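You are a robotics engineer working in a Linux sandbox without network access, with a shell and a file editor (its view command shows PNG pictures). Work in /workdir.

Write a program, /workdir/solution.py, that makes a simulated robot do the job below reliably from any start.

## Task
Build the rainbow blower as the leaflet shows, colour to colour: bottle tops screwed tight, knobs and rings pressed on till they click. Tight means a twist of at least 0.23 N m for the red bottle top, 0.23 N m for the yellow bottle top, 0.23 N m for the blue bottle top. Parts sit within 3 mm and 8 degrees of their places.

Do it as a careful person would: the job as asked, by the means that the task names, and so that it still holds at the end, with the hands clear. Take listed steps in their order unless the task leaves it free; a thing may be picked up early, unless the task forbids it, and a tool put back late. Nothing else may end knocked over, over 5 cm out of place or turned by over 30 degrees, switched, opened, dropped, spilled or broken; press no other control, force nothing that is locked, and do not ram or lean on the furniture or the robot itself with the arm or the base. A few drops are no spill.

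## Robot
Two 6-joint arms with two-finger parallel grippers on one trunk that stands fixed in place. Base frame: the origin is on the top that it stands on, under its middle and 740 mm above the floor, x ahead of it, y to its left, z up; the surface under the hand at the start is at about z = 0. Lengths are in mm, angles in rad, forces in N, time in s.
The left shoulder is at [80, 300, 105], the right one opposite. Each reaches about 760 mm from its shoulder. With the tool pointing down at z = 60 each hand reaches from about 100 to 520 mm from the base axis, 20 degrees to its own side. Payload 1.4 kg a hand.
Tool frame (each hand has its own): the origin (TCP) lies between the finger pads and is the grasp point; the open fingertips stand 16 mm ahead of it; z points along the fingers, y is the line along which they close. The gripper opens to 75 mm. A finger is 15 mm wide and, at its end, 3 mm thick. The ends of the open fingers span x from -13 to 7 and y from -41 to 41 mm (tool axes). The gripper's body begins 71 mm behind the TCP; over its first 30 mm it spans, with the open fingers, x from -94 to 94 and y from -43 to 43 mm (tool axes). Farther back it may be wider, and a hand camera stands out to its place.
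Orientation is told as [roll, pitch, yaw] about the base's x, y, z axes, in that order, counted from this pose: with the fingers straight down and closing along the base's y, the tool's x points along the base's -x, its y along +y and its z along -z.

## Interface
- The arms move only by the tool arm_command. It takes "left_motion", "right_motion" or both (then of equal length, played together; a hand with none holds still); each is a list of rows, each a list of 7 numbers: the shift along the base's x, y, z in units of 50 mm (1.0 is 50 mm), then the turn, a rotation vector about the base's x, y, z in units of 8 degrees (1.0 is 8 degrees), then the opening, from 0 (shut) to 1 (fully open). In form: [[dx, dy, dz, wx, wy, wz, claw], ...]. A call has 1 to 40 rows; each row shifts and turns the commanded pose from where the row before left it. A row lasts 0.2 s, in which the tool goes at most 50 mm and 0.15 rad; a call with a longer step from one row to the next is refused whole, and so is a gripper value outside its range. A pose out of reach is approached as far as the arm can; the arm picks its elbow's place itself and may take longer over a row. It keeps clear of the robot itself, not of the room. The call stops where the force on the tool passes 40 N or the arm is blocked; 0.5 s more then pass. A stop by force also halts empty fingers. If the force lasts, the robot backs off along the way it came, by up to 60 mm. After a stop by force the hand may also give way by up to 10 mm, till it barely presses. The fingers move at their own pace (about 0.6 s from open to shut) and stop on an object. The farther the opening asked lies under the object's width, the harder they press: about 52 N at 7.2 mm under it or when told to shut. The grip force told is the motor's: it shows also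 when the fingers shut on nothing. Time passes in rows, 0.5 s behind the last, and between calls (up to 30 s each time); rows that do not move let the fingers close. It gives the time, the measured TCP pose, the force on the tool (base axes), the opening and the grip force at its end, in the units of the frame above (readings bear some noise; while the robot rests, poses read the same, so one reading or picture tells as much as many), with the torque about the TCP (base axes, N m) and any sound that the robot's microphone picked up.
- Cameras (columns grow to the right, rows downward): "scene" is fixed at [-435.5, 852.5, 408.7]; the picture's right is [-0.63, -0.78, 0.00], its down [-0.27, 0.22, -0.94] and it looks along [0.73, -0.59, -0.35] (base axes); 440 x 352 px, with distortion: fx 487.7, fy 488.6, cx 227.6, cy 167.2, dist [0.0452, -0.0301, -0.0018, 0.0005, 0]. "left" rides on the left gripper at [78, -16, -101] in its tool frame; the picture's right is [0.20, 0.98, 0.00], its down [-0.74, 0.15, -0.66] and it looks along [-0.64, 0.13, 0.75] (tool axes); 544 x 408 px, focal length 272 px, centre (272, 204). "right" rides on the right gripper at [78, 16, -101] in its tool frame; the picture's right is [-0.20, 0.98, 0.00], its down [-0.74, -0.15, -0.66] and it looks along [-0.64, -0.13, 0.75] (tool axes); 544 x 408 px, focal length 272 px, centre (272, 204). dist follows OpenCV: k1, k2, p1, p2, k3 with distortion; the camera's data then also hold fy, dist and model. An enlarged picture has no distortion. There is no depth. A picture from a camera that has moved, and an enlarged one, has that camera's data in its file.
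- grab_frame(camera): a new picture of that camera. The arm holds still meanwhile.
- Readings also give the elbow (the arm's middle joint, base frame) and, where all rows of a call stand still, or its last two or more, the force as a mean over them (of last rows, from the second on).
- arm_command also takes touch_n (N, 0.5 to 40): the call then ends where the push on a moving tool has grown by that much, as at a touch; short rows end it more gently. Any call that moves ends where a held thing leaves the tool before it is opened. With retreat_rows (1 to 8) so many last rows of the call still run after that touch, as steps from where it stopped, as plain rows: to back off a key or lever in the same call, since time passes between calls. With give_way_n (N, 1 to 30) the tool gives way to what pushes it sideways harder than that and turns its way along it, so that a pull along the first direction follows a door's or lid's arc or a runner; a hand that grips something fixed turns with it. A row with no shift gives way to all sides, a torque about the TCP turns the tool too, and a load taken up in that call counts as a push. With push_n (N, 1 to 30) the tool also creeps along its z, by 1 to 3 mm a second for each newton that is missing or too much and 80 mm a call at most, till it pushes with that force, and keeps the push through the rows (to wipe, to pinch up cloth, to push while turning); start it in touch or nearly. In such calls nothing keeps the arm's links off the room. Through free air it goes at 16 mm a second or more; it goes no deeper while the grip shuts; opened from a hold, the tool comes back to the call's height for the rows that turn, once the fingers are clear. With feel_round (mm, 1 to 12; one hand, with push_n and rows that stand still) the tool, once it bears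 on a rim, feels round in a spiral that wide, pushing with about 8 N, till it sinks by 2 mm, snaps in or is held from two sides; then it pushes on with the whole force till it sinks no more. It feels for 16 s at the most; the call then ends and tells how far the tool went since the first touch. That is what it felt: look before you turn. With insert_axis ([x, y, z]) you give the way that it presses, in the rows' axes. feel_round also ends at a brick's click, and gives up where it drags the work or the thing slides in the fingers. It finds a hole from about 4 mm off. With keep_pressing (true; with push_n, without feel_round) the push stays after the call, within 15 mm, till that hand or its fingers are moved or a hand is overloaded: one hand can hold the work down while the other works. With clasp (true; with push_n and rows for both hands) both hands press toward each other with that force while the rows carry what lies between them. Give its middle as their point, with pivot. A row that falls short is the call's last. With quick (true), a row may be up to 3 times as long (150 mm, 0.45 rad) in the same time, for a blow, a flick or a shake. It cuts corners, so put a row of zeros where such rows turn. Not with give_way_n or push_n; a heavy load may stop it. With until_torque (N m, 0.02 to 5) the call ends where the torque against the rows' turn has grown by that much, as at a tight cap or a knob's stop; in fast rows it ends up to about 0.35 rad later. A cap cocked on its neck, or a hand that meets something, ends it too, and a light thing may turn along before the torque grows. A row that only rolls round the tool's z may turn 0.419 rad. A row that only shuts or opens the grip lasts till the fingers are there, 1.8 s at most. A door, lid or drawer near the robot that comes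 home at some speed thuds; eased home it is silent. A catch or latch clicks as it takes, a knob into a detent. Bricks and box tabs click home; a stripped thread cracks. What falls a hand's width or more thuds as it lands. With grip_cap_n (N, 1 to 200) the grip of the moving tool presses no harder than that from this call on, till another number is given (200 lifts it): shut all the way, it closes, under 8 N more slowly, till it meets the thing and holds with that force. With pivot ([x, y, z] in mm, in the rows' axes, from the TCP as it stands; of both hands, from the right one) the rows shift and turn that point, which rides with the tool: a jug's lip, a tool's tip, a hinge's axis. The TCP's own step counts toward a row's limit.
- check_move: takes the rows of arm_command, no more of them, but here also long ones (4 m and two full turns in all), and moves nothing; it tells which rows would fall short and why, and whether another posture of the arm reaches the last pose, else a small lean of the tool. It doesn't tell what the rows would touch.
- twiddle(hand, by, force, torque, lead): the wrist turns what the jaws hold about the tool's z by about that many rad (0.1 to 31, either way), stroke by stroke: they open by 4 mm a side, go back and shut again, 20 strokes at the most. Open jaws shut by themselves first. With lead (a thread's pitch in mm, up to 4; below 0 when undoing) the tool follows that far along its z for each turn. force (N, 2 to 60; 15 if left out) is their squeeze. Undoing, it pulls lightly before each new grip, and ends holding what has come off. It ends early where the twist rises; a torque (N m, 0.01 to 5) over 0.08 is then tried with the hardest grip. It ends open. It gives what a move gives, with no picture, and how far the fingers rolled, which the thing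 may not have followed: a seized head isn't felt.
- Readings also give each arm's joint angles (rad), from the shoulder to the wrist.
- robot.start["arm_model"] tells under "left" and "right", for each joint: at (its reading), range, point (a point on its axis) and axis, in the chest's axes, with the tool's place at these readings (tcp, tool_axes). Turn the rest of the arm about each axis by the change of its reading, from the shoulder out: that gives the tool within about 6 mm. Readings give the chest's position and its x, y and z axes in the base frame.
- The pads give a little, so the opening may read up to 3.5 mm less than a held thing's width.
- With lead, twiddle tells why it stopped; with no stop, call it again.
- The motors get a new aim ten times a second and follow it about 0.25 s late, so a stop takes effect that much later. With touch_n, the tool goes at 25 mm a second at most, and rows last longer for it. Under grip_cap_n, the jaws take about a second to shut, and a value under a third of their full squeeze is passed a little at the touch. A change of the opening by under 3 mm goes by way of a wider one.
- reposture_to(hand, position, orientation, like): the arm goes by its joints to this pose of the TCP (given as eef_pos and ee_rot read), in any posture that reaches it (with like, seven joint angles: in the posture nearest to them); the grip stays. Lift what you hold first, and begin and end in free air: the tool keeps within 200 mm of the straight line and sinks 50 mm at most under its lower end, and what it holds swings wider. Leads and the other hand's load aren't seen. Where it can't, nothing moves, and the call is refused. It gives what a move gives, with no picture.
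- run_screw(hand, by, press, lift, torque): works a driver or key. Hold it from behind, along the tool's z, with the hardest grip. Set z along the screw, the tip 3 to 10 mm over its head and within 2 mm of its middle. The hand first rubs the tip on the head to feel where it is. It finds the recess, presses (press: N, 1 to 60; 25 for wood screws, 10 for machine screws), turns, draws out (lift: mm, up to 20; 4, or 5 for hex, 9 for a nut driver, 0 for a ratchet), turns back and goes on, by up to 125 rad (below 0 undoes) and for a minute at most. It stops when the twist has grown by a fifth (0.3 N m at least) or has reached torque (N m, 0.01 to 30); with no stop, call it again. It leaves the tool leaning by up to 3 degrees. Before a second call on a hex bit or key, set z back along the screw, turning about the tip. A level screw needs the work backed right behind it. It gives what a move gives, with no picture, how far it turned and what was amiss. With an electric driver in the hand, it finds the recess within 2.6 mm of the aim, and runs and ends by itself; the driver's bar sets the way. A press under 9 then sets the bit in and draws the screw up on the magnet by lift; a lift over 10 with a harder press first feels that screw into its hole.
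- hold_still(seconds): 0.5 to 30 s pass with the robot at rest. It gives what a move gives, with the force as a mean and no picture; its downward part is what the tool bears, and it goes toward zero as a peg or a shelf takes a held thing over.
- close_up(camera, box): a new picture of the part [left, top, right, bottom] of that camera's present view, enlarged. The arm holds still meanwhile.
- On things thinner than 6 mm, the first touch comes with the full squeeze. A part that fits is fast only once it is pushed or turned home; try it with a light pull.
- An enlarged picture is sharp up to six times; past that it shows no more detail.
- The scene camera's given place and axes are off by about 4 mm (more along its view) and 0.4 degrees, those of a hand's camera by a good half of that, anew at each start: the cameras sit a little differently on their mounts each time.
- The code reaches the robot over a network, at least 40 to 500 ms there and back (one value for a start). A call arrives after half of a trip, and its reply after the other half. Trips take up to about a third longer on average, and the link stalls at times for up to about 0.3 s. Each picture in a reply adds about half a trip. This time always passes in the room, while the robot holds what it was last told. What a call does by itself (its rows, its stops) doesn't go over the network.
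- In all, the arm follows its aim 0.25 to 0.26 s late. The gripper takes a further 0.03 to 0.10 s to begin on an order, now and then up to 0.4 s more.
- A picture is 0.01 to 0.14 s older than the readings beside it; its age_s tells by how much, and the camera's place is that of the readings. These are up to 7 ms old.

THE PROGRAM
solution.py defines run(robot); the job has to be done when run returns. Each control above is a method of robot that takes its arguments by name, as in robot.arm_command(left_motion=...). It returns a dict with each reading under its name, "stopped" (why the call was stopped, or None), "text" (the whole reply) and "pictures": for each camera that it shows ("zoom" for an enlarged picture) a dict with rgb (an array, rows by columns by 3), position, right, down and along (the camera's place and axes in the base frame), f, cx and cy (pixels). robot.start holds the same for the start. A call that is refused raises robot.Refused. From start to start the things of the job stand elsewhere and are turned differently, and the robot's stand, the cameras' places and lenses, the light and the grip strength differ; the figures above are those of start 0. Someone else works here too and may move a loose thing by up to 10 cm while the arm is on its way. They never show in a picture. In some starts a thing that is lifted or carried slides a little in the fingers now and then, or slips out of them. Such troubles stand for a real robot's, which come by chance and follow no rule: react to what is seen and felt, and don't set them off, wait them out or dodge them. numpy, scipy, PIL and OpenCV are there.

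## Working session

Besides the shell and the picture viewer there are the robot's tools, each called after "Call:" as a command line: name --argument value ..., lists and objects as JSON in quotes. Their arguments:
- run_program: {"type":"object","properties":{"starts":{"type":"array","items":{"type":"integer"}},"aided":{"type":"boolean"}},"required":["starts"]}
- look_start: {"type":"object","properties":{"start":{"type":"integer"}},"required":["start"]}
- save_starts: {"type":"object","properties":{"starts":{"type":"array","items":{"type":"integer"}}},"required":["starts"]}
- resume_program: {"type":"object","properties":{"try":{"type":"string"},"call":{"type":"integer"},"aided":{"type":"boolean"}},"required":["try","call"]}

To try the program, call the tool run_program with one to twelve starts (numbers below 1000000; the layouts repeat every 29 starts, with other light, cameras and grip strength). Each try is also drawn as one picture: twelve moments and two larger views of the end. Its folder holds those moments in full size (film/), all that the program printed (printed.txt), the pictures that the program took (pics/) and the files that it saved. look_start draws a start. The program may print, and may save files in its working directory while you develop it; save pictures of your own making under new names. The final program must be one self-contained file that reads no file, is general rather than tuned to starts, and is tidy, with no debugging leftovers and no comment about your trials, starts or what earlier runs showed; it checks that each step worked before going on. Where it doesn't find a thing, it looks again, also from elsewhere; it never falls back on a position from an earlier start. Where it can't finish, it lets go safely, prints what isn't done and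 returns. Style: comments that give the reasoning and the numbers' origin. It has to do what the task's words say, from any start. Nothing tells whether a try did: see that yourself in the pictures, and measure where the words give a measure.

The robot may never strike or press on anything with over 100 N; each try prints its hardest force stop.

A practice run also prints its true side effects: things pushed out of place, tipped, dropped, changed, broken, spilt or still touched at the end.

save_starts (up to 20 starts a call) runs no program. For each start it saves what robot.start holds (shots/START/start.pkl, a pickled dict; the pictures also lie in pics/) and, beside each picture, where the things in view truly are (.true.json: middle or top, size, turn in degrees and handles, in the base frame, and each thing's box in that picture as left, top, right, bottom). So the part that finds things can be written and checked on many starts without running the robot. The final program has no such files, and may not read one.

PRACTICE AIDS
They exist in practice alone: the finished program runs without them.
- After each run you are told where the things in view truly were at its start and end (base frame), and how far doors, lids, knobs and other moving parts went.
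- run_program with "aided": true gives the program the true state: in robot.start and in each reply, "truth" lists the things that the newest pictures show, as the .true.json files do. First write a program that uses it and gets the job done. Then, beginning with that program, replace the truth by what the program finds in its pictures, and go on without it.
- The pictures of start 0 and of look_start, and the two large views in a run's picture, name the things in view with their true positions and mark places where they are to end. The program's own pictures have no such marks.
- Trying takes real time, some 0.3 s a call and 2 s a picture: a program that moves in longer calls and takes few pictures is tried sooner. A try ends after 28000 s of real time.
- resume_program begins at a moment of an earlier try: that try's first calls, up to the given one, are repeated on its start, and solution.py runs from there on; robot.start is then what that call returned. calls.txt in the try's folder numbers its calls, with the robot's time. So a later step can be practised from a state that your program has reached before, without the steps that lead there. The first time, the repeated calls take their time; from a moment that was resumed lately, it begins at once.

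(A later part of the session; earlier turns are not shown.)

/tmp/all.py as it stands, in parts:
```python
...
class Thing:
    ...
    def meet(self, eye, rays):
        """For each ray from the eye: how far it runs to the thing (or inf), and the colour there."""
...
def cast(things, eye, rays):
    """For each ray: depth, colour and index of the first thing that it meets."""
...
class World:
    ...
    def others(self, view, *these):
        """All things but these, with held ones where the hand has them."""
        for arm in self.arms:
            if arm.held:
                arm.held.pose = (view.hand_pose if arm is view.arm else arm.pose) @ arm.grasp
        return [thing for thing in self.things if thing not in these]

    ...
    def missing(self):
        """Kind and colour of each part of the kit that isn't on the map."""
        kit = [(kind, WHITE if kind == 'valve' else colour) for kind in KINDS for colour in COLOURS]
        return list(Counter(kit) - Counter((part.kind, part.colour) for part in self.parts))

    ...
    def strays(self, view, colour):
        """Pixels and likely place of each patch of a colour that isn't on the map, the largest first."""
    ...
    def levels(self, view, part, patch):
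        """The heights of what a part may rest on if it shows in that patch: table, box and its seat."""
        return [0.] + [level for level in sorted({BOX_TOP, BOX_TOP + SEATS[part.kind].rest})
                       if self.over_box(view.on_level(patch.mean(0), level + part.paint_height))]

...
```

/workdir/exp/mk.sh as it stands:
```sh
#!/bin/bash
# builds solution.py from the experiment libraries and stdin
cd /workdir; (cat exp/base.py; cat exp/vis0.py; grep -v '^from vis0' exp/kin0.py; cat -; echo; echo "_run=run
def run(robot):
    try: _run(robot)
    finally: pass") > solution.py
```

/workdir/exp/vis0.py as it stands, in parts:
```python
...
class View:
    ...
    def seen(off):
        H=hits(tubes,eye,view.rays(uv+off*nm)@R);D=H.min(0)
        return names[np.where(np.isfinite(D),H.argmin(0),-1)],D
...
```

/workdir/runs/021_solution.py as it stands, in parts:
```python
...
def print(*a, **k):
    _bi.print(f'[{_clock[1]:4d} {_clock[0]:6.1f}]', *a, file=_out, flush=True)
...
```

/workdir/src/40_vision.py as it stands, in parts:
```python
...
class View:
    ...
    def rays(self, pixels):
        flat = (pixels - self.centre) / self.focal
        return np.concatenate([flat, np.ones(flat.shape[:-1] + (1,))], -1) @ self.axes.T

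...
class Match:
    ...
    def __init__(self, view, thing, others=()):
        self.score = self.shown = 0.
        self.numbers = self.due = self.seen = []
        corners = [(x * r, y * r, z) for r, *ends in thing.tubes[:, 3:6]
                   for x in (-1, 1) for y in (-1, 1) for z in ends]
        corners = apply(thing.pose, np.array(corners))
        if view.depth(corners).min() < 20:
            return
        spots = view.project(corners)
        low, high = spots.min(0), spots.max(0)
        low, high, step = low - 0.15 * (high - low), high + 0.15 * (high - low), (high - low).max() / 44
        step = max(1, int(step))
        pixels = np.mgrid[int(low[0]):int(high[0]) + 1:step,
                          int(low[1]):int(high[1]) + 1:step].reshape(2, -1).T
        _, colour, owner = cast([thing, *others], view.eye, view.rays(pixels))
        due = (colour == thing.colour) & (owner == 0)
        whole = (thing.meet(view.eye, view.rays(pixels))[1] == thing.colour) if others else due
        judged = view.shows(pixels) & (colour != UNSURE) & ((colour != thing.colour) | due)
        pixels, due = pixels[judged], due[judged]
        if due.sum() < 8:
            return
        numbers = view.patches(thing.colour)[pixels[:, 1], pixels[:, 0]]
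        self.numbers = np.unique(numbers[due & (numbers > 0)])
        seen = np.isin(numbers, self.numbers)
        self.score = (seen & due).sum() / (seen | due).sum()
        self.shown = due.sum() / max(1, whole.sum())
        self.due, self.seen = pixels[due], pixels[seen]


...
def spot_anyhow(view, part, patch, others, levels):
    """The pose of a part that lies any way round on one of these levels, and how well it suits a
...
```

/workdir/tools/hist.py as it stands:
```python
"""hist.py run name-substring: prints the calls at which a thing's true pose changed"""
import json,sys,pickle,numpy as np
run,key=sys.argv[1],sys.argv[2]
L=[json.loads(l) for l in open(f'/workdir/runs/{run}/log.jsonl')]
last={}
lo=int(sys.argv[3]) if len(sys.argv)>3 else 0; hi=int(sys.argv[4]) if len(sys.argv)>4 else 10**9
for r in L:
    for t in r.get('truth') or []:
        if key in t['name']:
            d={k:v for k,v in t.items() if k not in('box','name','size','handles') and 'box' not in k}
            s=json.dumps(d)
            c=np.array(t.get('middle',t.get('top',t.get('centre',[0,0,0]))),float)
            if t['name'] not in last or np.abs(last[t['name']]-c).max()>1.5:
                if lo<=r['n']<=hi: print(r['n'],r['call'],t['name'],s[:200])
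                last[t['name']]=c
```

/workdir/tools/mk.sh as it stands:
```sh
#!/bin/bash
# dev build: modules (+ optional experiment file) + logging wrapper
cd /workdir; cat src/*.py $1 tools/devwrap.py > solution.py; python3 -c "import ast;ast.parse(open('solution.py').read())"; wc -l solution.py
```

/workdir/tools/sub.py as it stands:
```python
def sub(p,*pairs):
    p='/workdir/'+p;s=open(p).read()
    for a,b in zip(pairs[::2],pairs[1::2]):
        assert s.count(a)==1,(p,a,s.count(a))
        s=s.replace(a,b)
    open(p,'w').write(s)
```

```bash
cd /workdir && cat > /tmp/p3.py <<'E'
exec(open('/workdir/tools/sub.py').read())
sub('src/40_vision.py','''        whole = (thing.meet(view.eye, view.rays(pixels))[1] == thing.colour) if others else due
''','''        whole = cast([thing], view.eye, view.rays(pixels))[1] == thing.colour if others else due
''')
E
python3 /tmp/p3.py; grep -vE "STEP|choose|regrip|FAKE in|confirm|relax" /tmp/f1.txt | tail -32 | cut -c1-200
cat > /tmp/fm.py <<'E'
"""old program replayed to call N; then the new find_missing on its last whole view (close-up from the log if there is one)"""
import sys,time
run_,N=sys.argv[1],int(sys.argv[2])
old={};exec(open('/workdir/tools/rp.py').read(),old)
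B=old['rerun'](run_,N)
exec(open('/workdir/tools/lib.py').read())
w=B.world;w.__class__=World
for t in w.things: t.__class__=Thing
for v in B.seen.values(): v.__class__=View
print('missing',w.missing())
for n in map(int,sys.argv[3:]):
    v=B.seen[n];w.parts=[p for p in w.parts]
    for colour in {c for _,c in w.missing()}:
        print(n,[(len(p),q.round()) for p,q in w.strays(v,colour)])
        if v.focal>300:
            for patch,place in w.strays(v,colour)[:1]:
                for kind,hue in w.missing():
                    part=Thing(kind,hue,np.eye(4));t=time.time();lv=w.levels(v,part,patch)
                    print(lv,spot_anyhow(v,part,patch,w.others(v),lv)[0],time.time()-t)
E
tools/seg.sh 021_start5 640 680 | head -30;  tools/seg.sh 021_start16 640 670 | head; tools/seg.sh 021_start8 760 790 | head -20
```

```text
['air box [331. -66.   0.]', 'check valve [323. 245.   0.]', 'red terry pad [ 115. -178.    0.]', 'check valve [334. 382.   0.]', 'yellow terry pad [ 185. -286.    0.]', 'check valve [375. 162.   0.]'
FAKE move air box [-67.  46.]
TROUBLE yellow valve: the air box was not where it had been
FAKE drop blue bottle top [ 351. -125.   26.] 90
TROUBLE blue bottle: the right arm stopped in row 1 (right hand): the held thing left the tool
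  . 451 62 dropped blue bottle top [298.66, -102.74, 76.9] 0.0
  . 455 66 anyhow blue bottle top [(2.19, 90, 27), (2.18, 90, 27), (2.02, 90, 27), (1.9, 90, 44)] 0.07 [[0.51, -0.86, -0.0], [351.4, -125.25, 26.65]]
  . 456 70 anyhow blue bottle top [(0.81, 29, 7), (0.72, 70, 14), (0.68, 60, 13), (0.63, 35, 8)] 0.02 [[-0.36, -0.32, 0.88], [356.67, -113.44, 6.96]]
  . 460 74 anyhow blue bottle top [(2.2, 90, 26), (2.19, 90, 26), (2.19, 90, 26), (2.19, 90, 27)] 0.22 [[0.51, -0.86, 0.0], [351.28, -125.21, 26.43]]
FAKE drop red clamp ring [369.  51.   0.] 0
TROUBLE red ring: the left arm stopped in row 1 (left hand): the held thing left the tool
  . 701 100 dropped red clamp ring [385.61, 77.84, 180.15] 0.0
  . 705 108 anyhow red clamp ring [(2.02, 0, 0), (1.48, 180, 21), (1.18, 95, 16), (1.13, 91, 31)] 0.15 [[-0.0, 0.0, 1.0], [368.6, 50.59, 0.01]]
  . 708 114 anyhow red clamp ring [(2.05, 0, 0), (1.0, 52, 4), (1.0, 52, 4), (0.95, 20, 10)] 0.14 [[0.0, 0.0, 1.0], [368.61, 50.55, 0.03]]
  . 714 120 anyhow red clamp ring [(2.04, 0, 0), (1.5, 179, 21), (1.28, 103, 20), (1.27, 103, 20)] 0.17 [[0.0, -0.0, 1.0], [368.7, 50.49, 0.03]]
  . 723 129 anyhow red clamp ring [(2.03, 0, 0), (1.93, 0, 0), (1.48, 179, 21), (1.3, 84, 30)] 0.2 [[0.0, 0.0, 1.0], [368.67, 50.47, 0.01]]
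FAKE move air box [-65.  38.]
TROUBLE red ring: the air box was not where it had been
The blower is built.
779 139.6393599510193
640 box 0.85 203 [2.27, -1.38, 0.01, -0.11, 0.28, 0.09]
641 sight red terry pad 0.17 17 [1.49, -0.81, 1.03, 0.36, 1.44, 0.01]
641 sight red terry pad 0.07 7 [0.74, -0.07, 4.47, 0.29, 0.94, 0.0]
641 sight red terry pad 0.1 10 [0.4, 0.27, 8.75, -0.68, 1.19, 0.0]
642 TROUBLE red pad: the red terry pad is not seen in its place
642 peek left 103.74 [-0.7, 0.22, 1.41, 1.17, -0.0, -0.61]
645 box 0.85 378 [-1.63, 2.13, 0.88, 0.22, -0.23, -0.44]
645 peek right 43.9 [0.7, -0.02, 1.67, 1.14, -0.0, 1.22]
648 box 0.7 335 [-0.55, -0.58, 1.51, -0.03, 0.05, 0.37]
648 peek right 37.07 [-0.7, 0.48, 1.04, 1.27, -0.0, -0.0]
650 box 0.0 0 [0.0, 0.0, 0.0, 0.0, 0.0, 0.0]
650 peek left 30.63 [0.7, -0.24, 1.86, 1.17, 0.0, 1.22]
653 box 0.0 0 [0.0, 0.0, 0.0, 0.0, 0.0, 0.0]
653 peek left 26.33 [-1.05, -0.24, 1.86, 1.17, -0.0, -0.61]
655 box 0.86 238 [-0.22, -0.86, 1.02, 0.09, -0.32, -0.38]
655 peek right 24.38 [-1.05, -0.02, 1.67, 1.14, -0.0, 0.0]
658 box 0.0 0 [0.0, 0.0, 0.0, 0.0, 0.0, 0.0]
658 peek right 20.64 [1.4, 0.48, 1.04, 1.27, -0.0, -0.61]
660 box 0.0 0 [0.0, 0.0, 0.0, 0.0, 0.0, 0.0]
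660 peek right 16.76 [-0.7, 0.48, 1.04, 1.27, -0.0, -1.83]
662 box 0.0 0 [0.0, 0.0, 0.0, 0.0, 0.0, 0.0]
662 peek left 16.04 [-1.05, 0.22, 1.41, 1.17, -0.0, -0.61]
665 box 0.88 455 [0.52, 0.62, 0.98, 0.2, -0.25, -0.02]
665 peek left 14.22 [0.7, -0.24, 1.86, 1.17, 0.0, 0.61]
667 box 0.0 0 [0.0, 0.0, 0.0, 0.0, 0.0, 0.0]
667 peek right 13.86 [-1.4, -0.24, 1.86, 1.17, 0.0, 1.83]
670 box 0.0 0 [0.0, 0.0, 0.0, 0.0, 0.0, 0.0]
670 peek left 11.53 [-1.4, -0.02, 1.67, 1.14, 0.0, 1.83]
673 box 0.85 298 [-0.83, -0.93, 0.53, -0.17, -0.09, 0.0]
673 peek right 10.91 [1.4, 0.48, 1.04, 1.27, -0.0, 0.61]
643 sight red terry pad 0.98 104 [0.31, 2.03, 0.39, 0.13, -0.46, -0.02]
649 sight red terry pad 0.26 28 [0.74, -1.31, -0.26, 0.1, -0.17, 0.0]
649 sight red terry pad 0.33 35 [0.66, -1.17, -0.85, 0.07, -0.28, -0.0]
649 sight red terry pad 0.33 35 [0.66, -1.17, -0.85, 0.07, -0.28, -0.0]
650 TROUBLE red pad: the red terry pad is not where it was
650 peek right 108.71 [1.05, -0.24, 1.86, 1.17, 0.0, -0.0]
653 box 0.89 395 [-1.58, 1.51, 1.27, 0.02, 0.39, 0.11]
654 anyhow red terry pad [(1.92, 50, 18), (1.87, 52, 18), (1.84, 55, 19), (1.83, 41, 15), (1.77, 40, 15)] [[-0.77, 0.04, 0.64], [491.99, 7.9
654 choose 10.6 left 30 [491.99, 7.91, 17.72] None
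658 sight red terry pad 0.0 0 [0.0, 0.0, 0.0, 0.0, 0.0, 0.0]
761 sight blue terry pad 0.25 27 [-0.47, -1.73, -1.35, -0.04, -0.16, -0.0]
761 sight blue terry pad 0.16 18 [-0.25, -0.67, -0.28, 0.12, -0.13, 0.0]
761 sight blue terry pad 0.16 18 [-0.25, -0.67, -0.28, 0.12, -0.13, 0.0]
762 TROUBLE blue pad: the blue terry pad is not where it was
762 peek right 178.21 [0.7, -0.24, 1.86, 1.17, 0.0, 0.61]
765 box 0.8 235 [0.35, -1.5, 1.11, -0.21, -0.45, 0.17]
765 peek left 98.75 [-0.7, -0.24, 1.86, 1.17, 0.0, 0.0]
768 box 0.8 517 [-0.33, 0.54, 1.67, 0.08, -0.06, -0.3]
768 peek right 49.31 [0.7, -0.02, 1.67, 1.14, -0.0, -0.61]
771 box 0.84 485 [0.5, 0.31, 0.77, -0.1, -0.04, 0.01]
772 anyhow blue terry pad [(1.03, 91, 26), (0.91, 108, 29), (0.88, 109, 29), (0.84, 28, 11), (0.81, 28, 11)] [[-0.96, 0.27, -0.01], [467.48,
773 anyhow blue terry pad [(1.41, 23, 9), (1.34, 23, 9), (0.97, 111, 29), (0.6, 62, 20), (0.6, 61, 20)] [[0.37, 0.13, 0.92], [409.65, -25.83
774 anyhow blue terry pad [(0.85, 93, 27), (0.64, 83, 25), (0.57, 20, 8), (0.47, 30, 11), (0.41, 63, 21)] [[0.02, -1.0, -0.05], [444.31, 34.
774 peek right 86.48 [0.7, 0.22, 1.41, 1.17, 0.0, 1.22]
776 box 0.85 292 [0.37, -0.12, 0.44, -0.25, -0.5, 0.15]
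777 anyhow blue terry pad [(1.69, 20, 40), (1.42, 71, 54), (1.39, 31, 44), (1.38, 29, 43), (1.38, 79, 56)] [[-0.09, 0.33, 0.94], [299.37, -2
777 TROUBLE blue pad: neither arm can get it to its place
777 peek left 116.12 [-0.7, 0.22, 1.41, 1.17, -0.0, -1.22]
780 box 0.83 273 [0.15, -0.75, 0.58, 0.22, -0.22, -0.51]
780 peek right 58.63 [1.05, 0.22, 1.41, 1.17, 0.0, -1.22]
```

```bash
cd /workdir && (timeout 580 python3 /tmp/fm.py 021_start8 776 765 768 771 776 > /tmp/o1.txt 2>&1; timeout 200 python3 /tmp/fm.py 021_start7 81 81 >> /tmp/o1.txt 2>&1 ) & cd /workdir; timeout 570 python3 /tmp/fm.py 021_start5 648 645 648 2>&1 | tail -8 | cut -c1-250; wait; grep -v TROUBLE /tmp/o1.txt | cut -c1-250
```

```text
TROUBLE red bottle: the air box was not where it had been
TROUBLE red pad: the red terry pad is not seen in its place
missing [('pad', 0)]
645 []
648 [(380, array([382.,   1., 119.]))]
missing [('pad', 2)]
765 [(756, array([337., -28., 119.]))]
768 []
771 [(677, array([350., -54., 119.])), (305, array([304., -57., 119.]))]
776 [(445, array([328., -68., 119.]))]
missing [('knob', 1)]
81 [(430, array([ 267., -535.,   20.]))]
```

```bash
cd /workdir && sed -i "s|^print('missing',w.missing())|import os\nw.parts=[p for p in w.parts if str(p)!=os.environ.get('DROP')]\nprint('missing',w.missing())|" /tmp/fm.py && (DROP='blue terry pad' timeout 580 python3 /tmp/fm.py 021_start8 777 772 773 774 777 > /tmp/o1.txt 2>&1; DROP='yellow knob' timeout 200 python3 /tmp/fm.py 021_start7 82 82 >> /tmp/o1.txt 2>&1 ) & cd /workdir; DROP='red terry pad' timeout 570 python3 /tmp/fm.py 021_start16 654 653 654 2>&1 | tail -8 | cut -c1-250; wait; grep -v TROUBLE /tmp/o1.txt | cut -c1-250; python3 tools/hist.py 021_start8 "blue terry" 740 790; python3 tools/hist.py 021_start16 "red terry" 630 660
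```

```text
TROUBLE red pad: the red terry pad sits 3 mm and 6 degrees off
TROUBLE red pad: the red terry pad is not where it was
missing [('pad', 0)]
653 [(188, array([321., -80., 119.]))]
654 [(4732, array([321., -80., 119.]))]
  . anyhow red terry pad [(1.92, 50, 18), (1.87, 52, 18), (1.87, 7, 116), (1.84, 55, 19)] 0.37 [[-0.77, 0.04, 0.64], [491.99, 7.91, 17.72]]
[0.0, 113.0] 1.5221527029160689 5.950490951538086
missing [('pad', 2)]
772 [(17854, array([350., -55., 119.]))]
  . anyhow blue terry pad [(1.9, 7, 116), (1.85, 7, 116), (1.53, 96, 124), (1.51, 10, 117)] 0.65 [[-0.1, -0.06, 0.99], [324.19, -50.6, 115.68]]
[0.0, 113.0] 1.8412117830715233 5.755684852600098
773 [(8000, array([304., -57., 119.]))]
  . anyhow blue terry pad [(1.38, 23, 9), (1.3, 23, 9), (0.84, 10, 117), (0.77, 108, 142)] 0.92 [[0.37, 0.13, 0.92], [409.67, -25.74, 8.97]]
[0.0, 113.0] 1.37672762519733 5.639175176620483
774 [(14035, array([352., -50., 119.])), (6670, array([303., -56., 119.]))]
  . anyhow blue terry pad [(1.96, 7, 116), (1.74, 97, 140), (1.72, 10, 117), (1.01, 123, 29)] 0.59 [[-0.11, -0.06, 0.99], [323.8, -50.65, 115.86]]
[0.0, 113.0] 1.8303021926001117 5.5063347816467285
777 [(11247, array([328., -68., 119.]))]
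  . anyhow blue terry pad [(1.87, 4, 115), (1.69, 20, 40), (1.51, 10, 117), (1.42, 71, 54)] 0.44 [[-0.06, -0.04, 1.0], [322.99, -50.93, 114.7]]
[0.0, 32.0, 113.0] 1.5548922947198667 7.874664306640625
missing [('knob', 1)]
82 [(5578, array([ 267., -535.,   20.]))]
  . anyhow yellow knob [(1.97, 120, 20), (1.97, 3, 1), (1.97, 4, 1), (1.93, 5, 1)] 0.19 [[0.85, 0.11, -0.51], [251.33, -532.3, 20.48]]
[0.0] 1.3568376554359478 3.502429246902466
741 arm_command blue terry pad {"centre": [323.0, -52.0, 130.0], "yaw": 157.0, "tilt": 1, "foot_top_z": [123.0, 137.0]}
742 arm_command blue terry pad {"centre": [322.0, -53.0, 128.0], "yaw": 157.0, "tilt": 1, "foot_top_z": [121.0, 135.0]}
744 arm_command blue terry pad {"centre": [323.0, -51.0, 127.0], "yaw": 157.0, "tilt": 1, "foot_top_z": [120.0, 134.0]}
746 arm_command blue terry pad {"centre": [324.0, -50.0, 125.0], "yaw": 157.0, "tilt": 0, "foot_top_z": [119.0, 132.0]}
747 arm_command blue terry pad {"centre": [324.0, -52.0, 123.0], "yaw": 157.0, "tilt": 7, "foot_top_z": [112.0, 133.0]}
630 arm_command red terry pad {"centre": [298.0, -67.0, 128.0], "yaw": -98.0, "tilt": 1, "foot_top_z": [121.0, 135.0]}
631 arm_command red terry pad {"centre": [298.0, -67.0, 125.0], "yaw": -99.0, "tilt": 1, "foot_top_z": [118.0, 132.0]}
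633 arm_command red terry pad {"centre": [298.0, -68.0, 123.0], "yaw": -99.0, "tilt": 3, "foot_top_z": [115.0, 132.0]}
```

```bash
cd /workdir && tools/mk.sh && cp solution.py runs/023_solution.py
```

```text
2216 solution.py
```

Call:
run_program --starts '[5,6,8,16,21,17,18,20,10,14,9,15]' --aided true

```text
start 5: the program ran to its end; ended at 1092 s after 798 calls; force stops 0; side effects: none; picture: runs/023_start5/film.png
truly, at the start (base frame, mm): air box middle [324.0, -128.0, 23.0], turned -96.0 degrees; check valve middle [374.0, 217.0, 14.0], turned 173.0 degrees; red terry pad middle [197.0, -278.0, 7.0], turned 178.0 degrees; check valve middle [303.0, 188.0, 14.0], turned 4.0 degrees; yellow terry pad middle [512.0, -299.0, 7.0], turned 144.0 degrees; check valve middle [522.0, 171.0, 14.0], turned -121.0 degrees; red tap knob middle [293.0, -502.0, 10.0], turned -129.0 degrees; red bottle top middle [522.0, -78.0, 42.0], turned 125.0 degrees; yellow tap knob middle [280.0, -383.0, 10.0], turned 93.0 degrees; yellow bottle top middle [515.0, -198.0, 42.0], turned 99.0 degrees; yellow clamp ring middle [228.0, 174.0, 11.0], turned -56.0 degrees; blue tap knob middle [458.0, -448.0, 10.0], turned -137.0 degrees; blue bottle top middle [417.0, 79.0, 42.0], turned 10.0 degrees; blue clamp ring middle [242.0, 320.0, 11.0], turned 159.0 degrees; bottle top holder middle [445.0, -100.0, 11.0], turned -90.0 degrees; leaflet middle [691.0, -20.0, 133.0], turned -90.0 degrees
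truly, at the end (base frame, mm): air box middle [324.0, -129.0, 23.0], turned -97.0 degrees; check valve middle [358.0, -27.0, 46.0], turned 135.0 degrees; check valve middle [336.0, -216.0, 46.0], turned -50.0 degrees; yellow terry pad middle [347.0, -122.0, 119.0], turned 174.0 degrees; check valve middle [347.0, -121.0, 46.0], turned -165.0 degrees; blue terry pad middle [336.0, -216.0, 119.0], turned 106.0 degrees; red tap knob middle [300.0, -21.0, 42.0], turned -47.0 degrees; red bottle top middle [359.0, -28.0, 77.0], turned -167.0 degrees; red clamp ring middle [359.0, -28.0, 119.0], turned -95.0 degrees; yellow tap knob middle [289.0, -115.0, 42.0], turned 153.0 degrees; yellow bottle top middle [347.0, -122.0, 77.0], turned 179.0 degrees; yellow clamp ring middle [348.0, -122.0, 118.0], turned -99.0 degrees; blue tap knob middle [277.0, -209.0, 42.0], turned -91.0 degrees; blue bottle top middle [336.0, -216.0, 77.0], turned 40.0 degrees; blue clamp ring middle [336.0, -216.0, 119.0], turned 2.0 degrees; bottle top holder middle [445.0, -100.0, 11.0], turned -90.0 degrees
The blower is built.
real 1847 cpu 59 sim 1092 calls 798

start 6: the program ran to its end; ended at 1038 s after 805 calls; force stops 0; side effects: none; picture: runs/023_start6/film.png
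truly, at the start (base frame, mm): air box middle [326.0, 100.0, 23.0], turned -88.0 degrees; check valve middle [508.0, 53.0, 14.0], turned 173.0 degrees; red terry pad middle [403.0, -281.0, 7.0], turned 20.0 degrees; check valve middle [318.0, 334.0, 14.0], turned 95.0 degrees; yellow terry pad middle [410.0, -139.0, 7.0], turned -167.0 degrees; check valve middle [266.0, 308.0, 14.0], turned -153.0 degrees; blue terry pad middle [177.0, -178.0, 7.0], turned -22.0 degrees; red tap knob middle [406.0, -201.0, 10.0], turned 1.0 degrees; red bottle top middle [134.0, -67.0, 42.0], turned 35.0 degrees; red clamp ring middle [305.0, 486.0, 11.0], turned 88.0 degrees; yellow tap knob middle [479.0, -176.0, 10.0], turned 136.0 degrees; yellow bottle top middle [314.0, -287.0, 42.0], turned -155.0 degrees; yellow clamp ring middle [204.0, 159.0, 11.0], turned -81.0 degrees; blue tap knob middle [276.0, -169.0, 10.0], turned -154.0 degrees; blue bottle top middle [491.0, 237.0, 42.0], turned -69.0 degrees; blue clamp ring middle [393.0, 375.0, 11.0], turned 13.0 degrees
truly, at the end (base frame, mm): air box middle [326.0, 100.0, 23.0], turned -88.0 degrees; check valve middle [351.0, 15.0, 46.0], turned 152.0 degrees; red terry pad middle [345.0, 205.0, 119.0], turned 141.0 degrees; check valve middle [346.0, 205.0, 46.0], turned 64.0 degrees; yellow terry pad middle [348.0, 111.0, 119.0], turned -134.0 degrees; check valve middle [347.0, 111.0, 46.0], turned 155.0 degrees; blue terry pad middle [350.0, 16.0, 119.0], turned -65.0 degrees; red tap knob middle [286.0, 204.0, 42.0], turned 84.0 degrees; red bottle top middle [345.0, 205.0, 77.0], turned -172.0 degrees; red clamp ring middle [345.0, 205.0, 119.0], turned 22.0 degrees; yellow tap knob middle [289.0, 109.0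, 42.0], turned -178.0 degrees; yellow bottle top middle [348.0, 110.0, 77.0], turned 75.0 degrees; yellow clamp ring middle [348.0, 110.0, 119.0], turned -87.0 degrees; blue tap knob middle [292.0, 14.0, 42.0], turned -131.0 degrees; blue bottle top middle [351.0, 16.0, 77.0], turned -78.0 degrees; blue clamp ring middle [351.0, 16.0, 119.0], turned -45.0 degrees
yellow bottle: the yellow bottle top is not where it was | The blower is built.
real 1696 cpu 66 sim 1038 calls 805

start 8: the program ran to its end; ended at 1126 s after 823 calls; force stops 0; side effects: none; picture: runs/023_start8/film.png
truly, at the start (base frame, mm): air box middle [300.0, 40.0, 23.0], turned -90.0 degrees; check valve middle [140.0, 364.0, 14.0], turned -131.0 degrees; red terry pad middle [162.0, -17.0, 7.0], turned 159.0 degrees; check valve middle [72.0, 140.0, 14.0], turned -112.0 degrees; yellow terry pad middle [255.0, -164.0, 7.0], turned -131.0 degrees; check valve middle [518.0, 189.0, 14.0], turned 4.0 degrees; blue terry pad middle [262.0, -317.0, 7.0], turned 89.0 degrees; red tap knob middle [468.0, -223.0, 10.0], turned 45.0 degrees; red bottle top middle [505.0, -147.0, 42.0], turned 104.0 degrees; red clamp ring middle [424.0, 290.0, 11.0], turned 179.0 degrees; yellow tap knob middle [403.0, -166.0, 10.0], turned -151.0 degrees; yellow bottle top middle [382.0, 157.0, 42.0], turned -163.0 degrees; yellow clamp ring middle [159.0, 133.0, 11.0], turned -151.0 degrees; blue tap knob middle [182.0, -102.0, 10.0], turned -128.0 degrees; blue bottle top middle [528.0, 374.0, 42.0], turned -175.0 degrees; blue clamp ring middle [269.0, 264.0, 11.0], turned 99.0 degrees
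truly, at the end (base frame, mm): air box middle [301.0, 39.0, 23.0], turned -91.0 degrees; check valve middle [322.0, 50.0, 46.0], turned 122.0 degrees; red terry pad middle [324.0, 144.0, 119.0], turned -157.0 degrees; check valve middle [321.0, -46.0, 46.0], turned -107.0 degrees; yellow terry pad middle [323.0, 49.0, 119.0], turned -116.0 degrees; check valve middle [324.0, 144.0, 46.0], turned 24.0 degrees; blue terry pad middle [322.0, -45.0, 119.0], turned 165.0 degrees; red bottle top middle [324.0, 144.0, 77.0], turned 172.0 degrees; red clamp ring middle [324.0, 144.0, 119.0], turned 148.0 degrees; yellow tap knob middle [264.0, 50.0, 42.0], turned -115.0 degrees; yellow bottle top middle [323.0, 49.0, 77.0], turned 165.0 degrees; yellow clamp ring middle [323.0, 49.0, 119.0], turned -145.0 degrees; blue tap knob middle [263.0, -45.0, 42.0], turned -137.0 degrees; blue bottle top middle [322.0, -46.0, 77.0], turned 155.0 degrees; blue clamp ring middle [322.0, -46.0, 119.0], turned 49.0 degrees; bottle top holder middle [445.0, 50.0, 11.0], turned -90.0 degrees
blue pad: the blue terry pad sits 4 mm and 8 degrees off | The blower is built.
real 1917 cpu 76 sim 1126 calls 823

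start 16: the program ran to its end; ended at 1388 s after 777 calls; force stops 0; side effects: none; picture: runs/023_start16/film.png
truly, at the start (base frame, mm): air box middle [279.0, -174.0, 23.0], turned -88.0 degrees; check valve middle [131.0, 70.0, 14.0], turned -164.0 degrees; red terry pad middle [542.0, -433.0, 7.0], turned -166.0 degrees; check valve middle [250.0, 232.0, 14.0], turned 31.0 degrees; yellow terry pad middle [495.0, -347.0, 7.0], turned -95.0 degrees; blue terry pad middle [409.0, -355.0, 7.0], turned -69.0 degrees; red tap knob middle [231.0, -388.0, 10.0], turned -164.0 degrees; red bottle top middle [320.0, -465.0, 42.0], turned 114.0 degrees; red clamp ring middle [293.0, 85.0, 11.0], turned -151.0 degrees; yellow bottle top middle [430.0, -465.0, 42.0], turned -158.0 degrees; yellow clamp ring middle [425.0, 213.0, 11.0], turned -21.0 degrees; blue tap knob middle [248.0, -463.0, 10.0], turned -39.0 degrees; blue bottle top middle [522.0, -200.0, 42.0], turned 95.0 degrees; blue clamp ring middle [518.0, 33.0, 11.0], turned 105.0 degrees; bottle top holder middle [445.0, -150.0, 11.0], turned -90.0 degrees
truly, at the end (base frame, mm): air box middle [280.0, -174.0, 23.0], turned -88.0 degrees; check valve middle [304.0, -259.0, 46.0], turned 130.0 degrees; red terry pad middle [298.0, -69.0, 119.0], turned -103.0 degrees; check valve middle [297.0, -68.0, 46.0], turned -21.0 degrees; yellow terry pad middle [302.0, -163.0, 119.0], turned -56.0 degrees; check valve middle [301.0, -164.0, 46.0], turned -86.0 degrees; blue terry pad middle [305.0, -258.0, 119.0], turned -50.0 degrees; red tap knob middle [239.0, -71.0, 42.0], turned -177.0 degrees; red bottle top middle [298.0, -69.0, 77.0], turned -68.0 degrees; red clamp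 ring middle [298.0, -69.0, 119.0], turned -163.0 degrees; yellow tap knob middle [242.0, -166.0, 42.0], turned -19.0 degrees; yellow bottle top middle [301.0, -164.0, 77.0], turned -28.0 degrees; yellow clamp ring middle [301.0, -164.0, 119.0], turned -70.0 degrees; blue tap knob middle [246.0, -261.0, 42.0], turned 80.0 degrees; blue bottle top middle [305.0, -259.0, 77.0], turned 159.0 degrees; blue clamp ring middle [305.0, -259.0, 119.0], turned 78.0 degrees
red knob: the red knob is not where it was | blue knob: the blue knob sits 3 mm and 2 degrees off | The blower is built.
real 2132 cpu 64 sim 1388 calls 777

start 21: the program ran to its end; ended at 1134 s after 736 calls; force stops 0; side effects: none; picture: runs/023_start21/film.png
truly, at the start (base frame, mm): air box middle [195.0, 62.0, 23.0], turned -69.0 degrees; check valve middle [199.0, 282.0, 14.0], turned -6.0 degrees; red terry pad middle [337.0, -169.0, 7.0], turned -16.0 degrees; check valve middle [421.0, 278.0, 14.0], turned 127.0 degrees; yellow terry pad middle [320.0, -276.0, 7.0], turned 82.0 degrees; check valve middle [396.0, 373.0, 14.0], turned -1.0 degrees; blue terry pad middle [158.0, -178.0, 7.0], turned -133.0 degrees; red tap knob middle [233.0, -166.0, 10.0], turned -114.0 degrees; red bottle top middle [398.0, 67.0, 48.0], turned -86.0 degrees; red clamp ring middle [318.0, 389.0, 11.0], turned -91.0 degrees; yellow tap knob middle [499.0, -87.0, 10.0], turned 151.0 degrees; yellow bottle top middle [526.0, -2.0, 42.0], turned -20.0 degrees; yellow clamp ring middle [298.0, 279.0, 11.0], turned 60.0 degrees; blue tap knob middle [56.0, -181.0, 10.0], turned 89.0 degrees; blue bottle top middle [509.0, 140.0, 42.0], turned -94.0 degrees; blue clamp ring middle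 [163.0, 399.0, 11.0], turned -104.0 degrees
truly, at the end (base frame, mm): air box middle [194.0, 62.0, 23.0], turned -69.0 degrees; red terry pad middle [176.0, 168.0, 119.0], turned 28.0 degrees; check valve middle [175.0, 167.0, 46.0], turned 87.0 degrees; yellow terry pad middle [210.0, 79.0, 119.0], turned 148.0 degrees; check valve middle [211.0, 79.0, 46.0], turned -71.0 degrees; blue terry pad middle [245.0, -10.0, 119.0], turned -96.0 degrees; red tap knob middle [121.0, 146.0, 42.0], turned 0.0 degrees; red bottle top middle [176.0, 167.0, 77.0], turned -32.0 degrees; red clamp ring middle [176.0, 167.0, 119.0], turned -167.0 degrees; yellow tap knob middle [156.0, 57.0, 42.0], turned -143.0 degrees; yellow bottle top middle [210.0, 79.0, 77.0], turned 32.0 degrees; yellow clamp ring middle [210.0, 79.0, 119.0], turned 7.0 degrees; blue tap knob middle [190.0, -31.0, 42.0], turned 53.0 degrees; blue clamp ring middle [245.0, -9.0, 119.0], turned 105.0 degrees; bottle top holder middle [398.0, 67.0, 11.0], turned -86.0 degrees
The blower is built.
real 1743 cpu 52 sim 1134 calls 736

start 17: the program ran to its end; ended at 1179 s after 744 calls; force stops 0; side effects: none; picture: runs/023_start17/film.png
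truly, at the start (base frame, mm): air box middle [300.0, 40.0, 23.0], turned -90.0 degrees; check valve middle [266.0, 259.0, 14.0], turned 41.0 degrees; red terry pad middle [450.0, -223.0, 7.0], turned -31.0 degrees; check valve middle [177.0, 223.0, 14.0], turned -15.0 degrees; yellow terry pad middle [285.0, -342.0, 7.0], turned 45.0 degrees; check valve middle [155.0, 170.0, 14.0], turned 58.0 degrees; blue terry pad middle [174.0, -163.0, 7.0], turned 151.0 degrees; red tap knob middle [159.0, 45.0, 10.0], turned -104.0 degrees; red bottle top middle [535.0, 87.0, 42.0], turned -96.0 degrees; red clamp ring middle [486.0, 264.0, 11.0], turned -43.0 degrees; yellow tap knob middle [119.0, -81.0, 10.0], turned -175.0 degrees; yellow bottle top middle [538.0, -63.0, 42.0], turned -132.0 degrees; yellow clamp ring middle [374.0, 255.0, 11.0], turned 139.0 degrees; blue tap knob middle [455.0, -106.0, 10.0], turned -167.0 degrees; blue bottle top middle [285.0, -184.0, 42.0], turned 95.0 degrees; blue clamp ring middle [437.0, 378.0, 11.0], turned 102.0 degrees
truly, at the end (base frame, mm): air box middle [300.0, 39.0, 23.0], turned -90.0 degrees; red terry pad middle [323.0, 144.0, 119.0], turned 14.0 degrees; yellow terry pad middle [322.0, 49.0, 119.0], turned 105.0 degrees; check valve middle [322.0, -45.0, 46.0], turned 34.0 degrees; blue terry pad middle [321.0, -47.0, 119.0], turned 172.0 degrees; red tap knob middle [264.0, 144.0, 42.0], turned -74.0 degrees; red clamp ring middle [323.0, 144.0, 119.0], turned -66.0 degrees; yellow tap knob middle [263.0, 49.0, 42.0], turned -145.0 degrees; yellow clamp ring middle [322.0, 49.0, 119.0], turned 101.0 degrees; blue tap knob middle [263.0, -46.0, 42.0], turned 162.0 degrees; blue bottle top middle [322.0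, -46.0, 77.0], turned -136.0 degrees; blue clamp ring middle [322.0, -46.0, 119.0], turned 34.0 degrees; bottle top holder middle [445.0, 50.0, 11.0], turned -90.0 degrees
The blower is built.
real 1822 cpu 55 sim 1179 calls 744

start 18: the program ran to its end; ended at 1312 s after 823 calls; force stops 0; side effects: none; picture: runs/023_start18/film.png
truly, at the start (base frame, mm): air box middle [325.0, -19.0, 23.0], turned -93.0 degrees; check valve middle [382.0, 344.0, 14.0], turned 45.0 degrees; red terry pad middle [366.0, -379.0, 7.0], turned 102.0 degrees; check valve middle [523.0, 49.0, 14.0], turned 104.0 degrees; yellow terry pad middle [415.0, -256.0, 7.0], turned 115.0 degrees; check valve middle [306.0, 344.0, 14.0], turned -64.0 degrees; blue terry pad middle [214.0, -354.0, 7.0], turned 62.0 degrees; red tap knob middle [216.0, -86.0, 10.0], turned 170.0 degrees; red bottle top middle [143.0, -172.0, 42.0], turned -66.0 degrees; red clamp ring middle [490.0, 159.0, 11.0], turned 29.0 degrees; yellow tap knob middle [229.0, -262.0, 10.0], turned 59.0 degrees; yellow bottle top middle [506.0, -259.0, 42.0], turned -167.0 degrees; yellow clamp ring middle [383.0, 206.0, 11.0], turned -171.0 degrees; blue tap knob middle [197.0, -450.0, 10.0], turned 155.0 degrees; blue bottle top middle [143.0, 29.0, 42.0], turned -111.0 degrees; blue clamp ring middle [267.0, 204.0, 11.0], turned 103.0 degrees
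truly, at the end (base frame, mm): air box middle [326.0, -22.0, 23.0], turned -93.0 degrees; check valve middle [354.0, 82.0, 46.0], turned 3.0 degrees; red terry pad middle [353.0, 82.0, 119.0], turned -179.0 degrees; check valve middle [344.0, -107.0, 46.0], turned 69.0 degrees; yellow terry pad middle [349.0, -13.0, 119.0], turned 150.0 degrees; check valve middle [348.0, -12.0, 46.0], turned -122.0 degrees; blue terry pad middle [344.0, -108.0, 119.0], turned 149.0 degrees; red tap knob middle [295.0, 85.0, 42.0], turned -171.0 degrees; red bottle top middle [354.0, 82.0, 77.0], turned 45.0 degrees; red clamp ring middle [354.0, 82.0, 119.0], turned 11.0 degrees; yellow tap knob middle [290.0, -10.0, 42.0], turned 124.0 degrees; yellow bottle top middle [349.0, -13.0, 77.0], turned -66.0 degrees; yellow clamp ring middle [349.0, -13.0, 119.0], turned 156.0 degrees; blue tap knob middle [285.0, -104.0, 42.0], turned -111.0 degrees; blue bottle top middle [344.0, -108.0, 77.0], turned -22.0 degrees; blue clamp ring middle [344.0, -108.0, 119.0], turned 77.0 degrees
The blower is built.
real 2206 cpu 60 sim 1312 calls 823

start 20: the program ran to its end; ended at 1117 s after 762 calls; force stops 0; side effects: none; picture: runs/023_start20/film.png
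truly, at the start (base frame, mm): air box middle [322.0, -163.0, 23.0], turned -92.0 degrees; check valve middle [523.0, -104.0, 14.0], turned -113.0 degrees; red terry pad middle [355.0, -464.0, 7.0], turned 159.0 degrees; check valve middle [327.0, 247.0, 14.0], turned 170.0 degrees; yellow terry pad middle [377.0, -358.0, 7.0], turned 3.0 degrees; check valve middle [245.0, 171.0, 14.0], turned -97.0 degrees; red tap knob middle [205.0, -335.0, 10.0], turned 105.0 degrees; red bottle top middle [247.0, 61.0, 42.0], turned 91.0 degrees; red clamp ring middle [163.0, 137.0, 11.0], turned -20.0 degrees; yellow tap knob middle [372.0, -584.0, 10.0], turned -170.0 degrees; yellow bottle top middle [490.0, -359.0, 42.0], turned -133.0 degrees; yellow clamp ring middle [426.0, 66.0, 11.0], turned 90.0 degrees; blue tap knob middle [149.0, -424.0, 10.0], turned 63.0 degrees; blue bottle top middle [187.0, -73.0, 42.0], turned -111.0 degrees; blue clamp ring middle [541.0, 143.0, 11.0], turned -136.0 degrees; bottle top holder middle [445.0, -150.0, 11.0], turned -90.0 degrees
truly, at the end (base frame, mm): air box middle [323.0, -164.0, 23.0], turned -93.0 degrees; check valve middle [351.0, -60.0, 46.0], turned -100.0 degrees; check valve middle [345.0, -155.0, 46.0], turned 122.0 degrees; yellow terry pad middle [346.0, -155.0, 119.0], turned 38.0 degrees; check valve middle [341.0, -249.0, 46.0], turned -155.0 degrees; blue terry pad middle [341.0, -250.0, 119.0], turned 168.0 degrees; red bottle top middle [350.0, -60.0, 77.0], turned -114.0 degrees; red clamp ring middle [350.0, -60.0, 119.0], turned -53.0 degrees; yellow tap knob middle [286.0, -152.0, 42.0], turned -90.0 degrees; yellow bottle top middle [345.0, -155.0, 77.0], turned -1.0 degrees; yellow clamp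 ring middle [345.0, -155.0, 119.0], turned 73.0 degrees; blue tap knob middle [282.0, -247.0, 42.0], turned 164.0 degrees; blue bottle top middle [341.0, -250.0, 77.0], turned -40.0 degrees; blue clamp ring middle [341.0, -250.0, 119.0], turned 167.0 degrees; bottle top holder middle [445.0, -150.0, 11.0], turned -90.0 degrees
The blower is built.
real 1792 cpu 54 sim 1117 calls 762

start 10: the program ran to its end; ended at 1259 s after 739 calls; force stops 0; side effects: none; picture: runs/023_start10/film.png
truly, at the start (base frame, mm): air box middle [225.0, -76.0, 23.0], turned 141.0 degrees; check valve middle [470.0, 95.0, 14.0], turned -86.0 degrees; red terry pad middle [408.0, -434.0, 7.0], turned -7.0 degrees; check valve middle [109.0, 114.0, 14.0], turned 70.0 degrees; yellow terry pad middle [305.0, -457.0, 7.0], turned 177.0 degrees; check valve middle [228.0, 238.0, 14.0], turned -78.0 degrees; blue terry pad middle [338.0, -330.0, 7.0], turned -133.0 degrees; red tap knob middle [554.0, -231.0, 10.0], turned 93.0 degrees; red bottle top middle [433.0, 38.0, 42.0], turned 87.0 degrees; red clamp ring middle [321.0, 353.0, 11.0], turned 166.0 degrees; yellow tap knob middle [477.0, -284.0, 10.0], turned -3.0 degrees; yellow bottle top middle [549.0, -169.0, 42.0], turned -75.0 degrees; yellow clamp ring middle [401.0, 151.0, 11.0], turned 7.0 degrees; blue tap knob middle [178.0, -426.0, 10.0], turned 109.0 degrees; blue bottle top middle [535.0, 152.0, 42.0], turned 65.0 degrees; blue clamp ring middle [264.0, 123.0, 11.0], turned -6.0 degrees
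truly, at the end (base frame, mm): air box middle [224.0, -76.0, 23.0], turned 140.0 degrees; check valve middle [218.0, -99.0, 46.0], turned -128.0 degrees; red terry pad middle [291.0, -160.0, 119.0], turned 52.0 degrees; yellow terry pad middle [218.0, -99.0, 119.0], turned -89.0 degrees; check valve middle [290.0, -160.0, 46.0], turned -149.0 degrees; red tap knob middle [329.0, -115.0, 42.0], turned -135.0 degrees; red bottle top middle [291.0, -161.0, 77.0], turned 154.0 degrees; red clamp ring middle [291.0, -161.0, 119.0], turned 74.0 degrees; yellow tap knob middle [256.0, -54.0, 42.0], turned 41.0 degrees; yellow bottle top middle [218.0, -100.0, 77.0], turned 59.0 degrees; yellow clamp ring middle [218.0, -100.0, 119.0], turned -44.0 degrees; blue bottle top middle [145.0, -39.0, 77.0], turned 33.0 degrees; blue clamp ring middle [145.0, -39.0, 119.0], turned -39.0 degrees; bottle top holder middle [442.0, -109.0, 11.0], turned -88.0 degrees
red ring: the left arm would have to go beyond its reach | The blower is built.
real 1922 cpu 60 sim 1259 calls 739

start 14: the program ran to its end; ended at 913 s after 721 calls; force stops 0; side effects: none; picture: runs/023_start14/film.png
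truly, at the start (base frame, mm): air box middle [319.0, -203.0, 23.0], turned -88.0 degrees; check valve middle [342.0, 117.0, 14.0], turned 179.0 degrees; red terry pad middle [275.0, -402.0, 7.0], turned -24.0 degrees; check valve middle [421.0, 28.0, 14.0], turned 17.0 degrees; yellow terry pad middle [90.0, -499.0, 7.0], turned -93.0 degrees; check valve middle [75.0, 39.0, 14.0], turned 102.0 degrees; blue terry pad middle [511.0, -413.0, 7.0], turned 12.0 degrees; red tap knob middle [205.0, -427.0, 10.0], turned -82.0 degrees; red bottle top middle [524.0, -175.0, 42.0], turned -155.0 degrees; red clamp ring middle [511.0, 85.0, 11.0], turned 63.0 degrees; yellow tap knob middle [445.0, -378.0, 10.0], turned -86.0 degrees; yellow bottle top middle [182.0, -261.0, 42.0], turned -91.0 degrees; yellow clamp ring middle [146.0, -72.0, 11.0], turned 94.0 degrees; blue tap knob middle [164.0, -196.0, 10.0], turned 171.0 degrees; blue bottle top middle [288.0, 44.0, 42.0], turned 20.0 degrees; blue clamp ring middle [87.0, 144.0, 11.0], turned 119.0 degrees
truly, at the end (base frame, mm): air box middle [318.0, -203.0, 23.0], turned -88.0 degrees; check valve middle [340.0, -193.0, 46.0], turned 140.0 degrees; red terry pad middle [337.0, -97.0, 119.0], turned 38.0 degrees; check valve middle [336.0, -98.0, 46.0], turned 11.0 degrees; yellow terry pad middle [339.0, -193.0, 119.0], turned 29.0 degrees; check valve middle [342.0, -287.0, 46.0], turned 28.0 degrees; blue terry pad middle [342.0, -287.0, 119.0], turned 29.0 degrees; red tap knob middle [278.0, -99.0, 42.0], turned 1.0 degrees; red bottle top middle [337.0, -97.0, 77.0], turned -75.0 degrees; red clamp ring middle [337.0, -97.0, 119.0], turned 27.0 degrees; yellow tap knob middle [281.0, -194.0, 42.0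], turned -54.0 degrees; yellow bottle top middle [339.0, -192.0, 77.0], turned 42.0 degrees; yellow clamp ring middle [339.0, -192.0, 119.0], turned 42.0 degrees; blue tap knob middle [283.0, -289.0, 42.0], turned 22.0 degrees; blue bottle top middle [342.0, -287.0, 77.0], turned 53.0 degrees; blue clamp ring middle [342.0, -287.0, 119.0], turned 24.0 degrees
yellow valve: the check valve is not where it was | The blower is built.
real 1401 cpu 62 sim 913 calls 721

start 9: the program ran to its end; ended at 1301 s after 788 calls; force stops 0; side effects: none; picture: runs/023_start9/film.png
truly, at the start (base frame, mm): air box middle [324.0, -64.0, 23.0], turned -93.0 degrees; check valve middle [313.0, 293.0, 14.0], turned -164.0 degrees; red terry pad middle [362.0, -336.0, 7.0], turned 86.0 degrees; check valve middle [218.0, 55.0, 14.0], turned -59.0 degrees; yellow terry pad middle [521.0, -70.0, 7.0], turned 40.0 degrees; check valve middle [244.0, 286.0, 14.0], turned -156.0 degrees; blue terry pad middle [447.0, -270.0, 7.0], turned -136.0 degrees; red tap knob middle [153.0, -12.0, 10.0], turned 127.0 degrees; red bottle top middle [485.0, 45.0, 42.0], turned 80.0 degrees; red clamp ring middle [162.0, 155.0, 11.0], turned 48.0 degrees; yellow tap knob middle [285.0, -453.0, 10.0], turned 108.0 degrees; yellow bottle top middle [256.0, -362.0, 42.0], turned -159.0 degrees; yellow clamp ring middle [514.0, 249.0, 11.0], turned 140.0 degrees; blue tap knob middle [205.0, -277.0, 10.0], turned -39.0 degrees; blue bottle top middle [327.0, 183.0, 42.0], turned 117.0 degrees; blue clamp ring middle [460.0, 129.0, 11.0], turned 168.0 degrees
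truly, at the end (base frame, mm): air box middle [327.0, -63.0, 23.0], turned -91.0 degrees; red terry pad middle [352.0, 42.0, 120.0], turned 144.0 degrees; check valve middle [348.0, -148.0, 46.0], turned -93.0 degrees; yellow terry pad middle [349.0, -54.0, 119.0], turned 54.0 degrees; check valve middle [349.0, -53.0, 46.0], turned 126.0 degrees; blue terry pad middle [347.0, -148.0, 119.0], turned -108.0 degrees; red tap knob middle [293.0, 43.0, 42.0], turned 117.0 degrees; red bottle top middle [352.0, 42.0, 77.0], turned -174.0 degrees; red clamp ring middle [352.0, 42.0, 120.0], turned 25.0 degrees; yellow tap knob middle [291.0, -52.0, 42.0], turned -178.0 degrees; yellow bottle top middle [350.0, -53.0, 77.0], turned -47.0 degrees; yellow clamp ring middle [350.0, -53.0, 119.0], turned 94.0 degrees; blue tap knob middle [288.0, -147.0, 42.0], turned -71.0 degrees; blue bottle top middle [347.0, -148.0, 77.0], turned 123.0 degrees; blue clamp ring middle [347.0, -148.0, 119.0], turned 78.0 degrees; bottle top holder middle [438.0, -71.0, 11.0], turned -89.0 degrees
The blower is built.
real 1999 cpu 63 sim 1301 calls 788

start 15: the program ran to its end; ended at 1357 s after 871 calls; force stops 0; side effects: none; picture: runs/023_start15/film.png
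truly, at the start (base frame, mm): air box middle [242.0, 69.0, 23.0], turned -91.0 degrees; check valve middle [299.0, 309.0, 14.0], turned -107.0 degrees; red terry pad middle [201.0, -231.0, 7.0], turned 86.0 degrees; check valve middle [475.0, 322.0, 14.0], turned 34.0 degrees; yellow terry pad middle [396.0, -107.0, 7.0], turned 158.0 degrees; check valve middle [132.0, 256.0, 14.0], turned -26.0 degrees; blue terry pad middle [135.0, -69.0, 7.0], turned -100.0 degrees; red bottle top middle [367.0, 7.0, 26.0], turned 145.0 degrees; red clamp ring middle [379.0, 314.0, 11.0], turned -74.0 degrees; yellow tap knob middle [198.0, -118.0, 10.0], turned 150.0 degrees; yellow bottle top middle [107.0, 78.0, 42.0], turned 139.0 degrees; yellow clamp ring middle [50.0, 487.0, 11.0], turned 66.0 degrees; blue tap knob middle [302.0, -192.0, 10.0], turned 58.0 degrees; blue bottle top middle [462.0, 413.0, 42.0], turned -63.0 degrees; blue clamp ring middle [204.0, 383.0, 11.0], turned -18.0 degrees; bottle top holder middle [414.0, 131.0, 11.0], turned -80.0 degrees
truly, at the end (base frame, mm): air box middle [243.0, 68.0, 23.0], turned -91.0 degrees; check valve middle [265.0, 78.0, 46.0], turned -153.0 degrees; red terry pad middle [267.0, 173.0, 119.0], turned 93.0 degrees; yellow terry pad middle [265.0, 78.0, 119.0], turned -175.0 degrees; check valve middle [263.0, -17.0, 46.0], turned 152.0 degrees; blue terry pad middle [263.0, -17.0, 119.0], turned -110.0 degrees; red tap knob middle [207.0, 174.0, 42.0], turned 67.0 degrees; red bottle top middle [266.0, 173.0, 77.0], turned 93.0 degrees; red clamp ring middle [266.0, 173.0, 119.0], turned -107.0 degrees; yellow tap knob middle [206.0, 79.0, 42.0], turned 164.0 degrees; yellow bottle top middle [265.0, 78.0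, 77.0], turned -138.0 degrees; yellow clamp ring middle [265.0, 78.0, 119.0], turned -84.0 degrees; blue tap knob middle [204.0, -16.0, 42.0], turned 95.0 degrees; blue bottle top middle [263.0, -17.0, 77.0], turned -86.0 degrees; blue clamp ring middle [263.0, -17.0, 119.0], turned -124.0 degrees; bottle top holder middle [414.0, 131.0, 11.0], turned -79.0 degrees
red knob: the red knob has not clicked | red knob: the right arm is held up on its way | blue valve: the left hand is held up short of its aim | blue valve: the left hand is held up short of its aim | red bottle: the red bottle top is not where it was | The blower is built.
real 2026 cpu 75 sim 1356 calls 871
```

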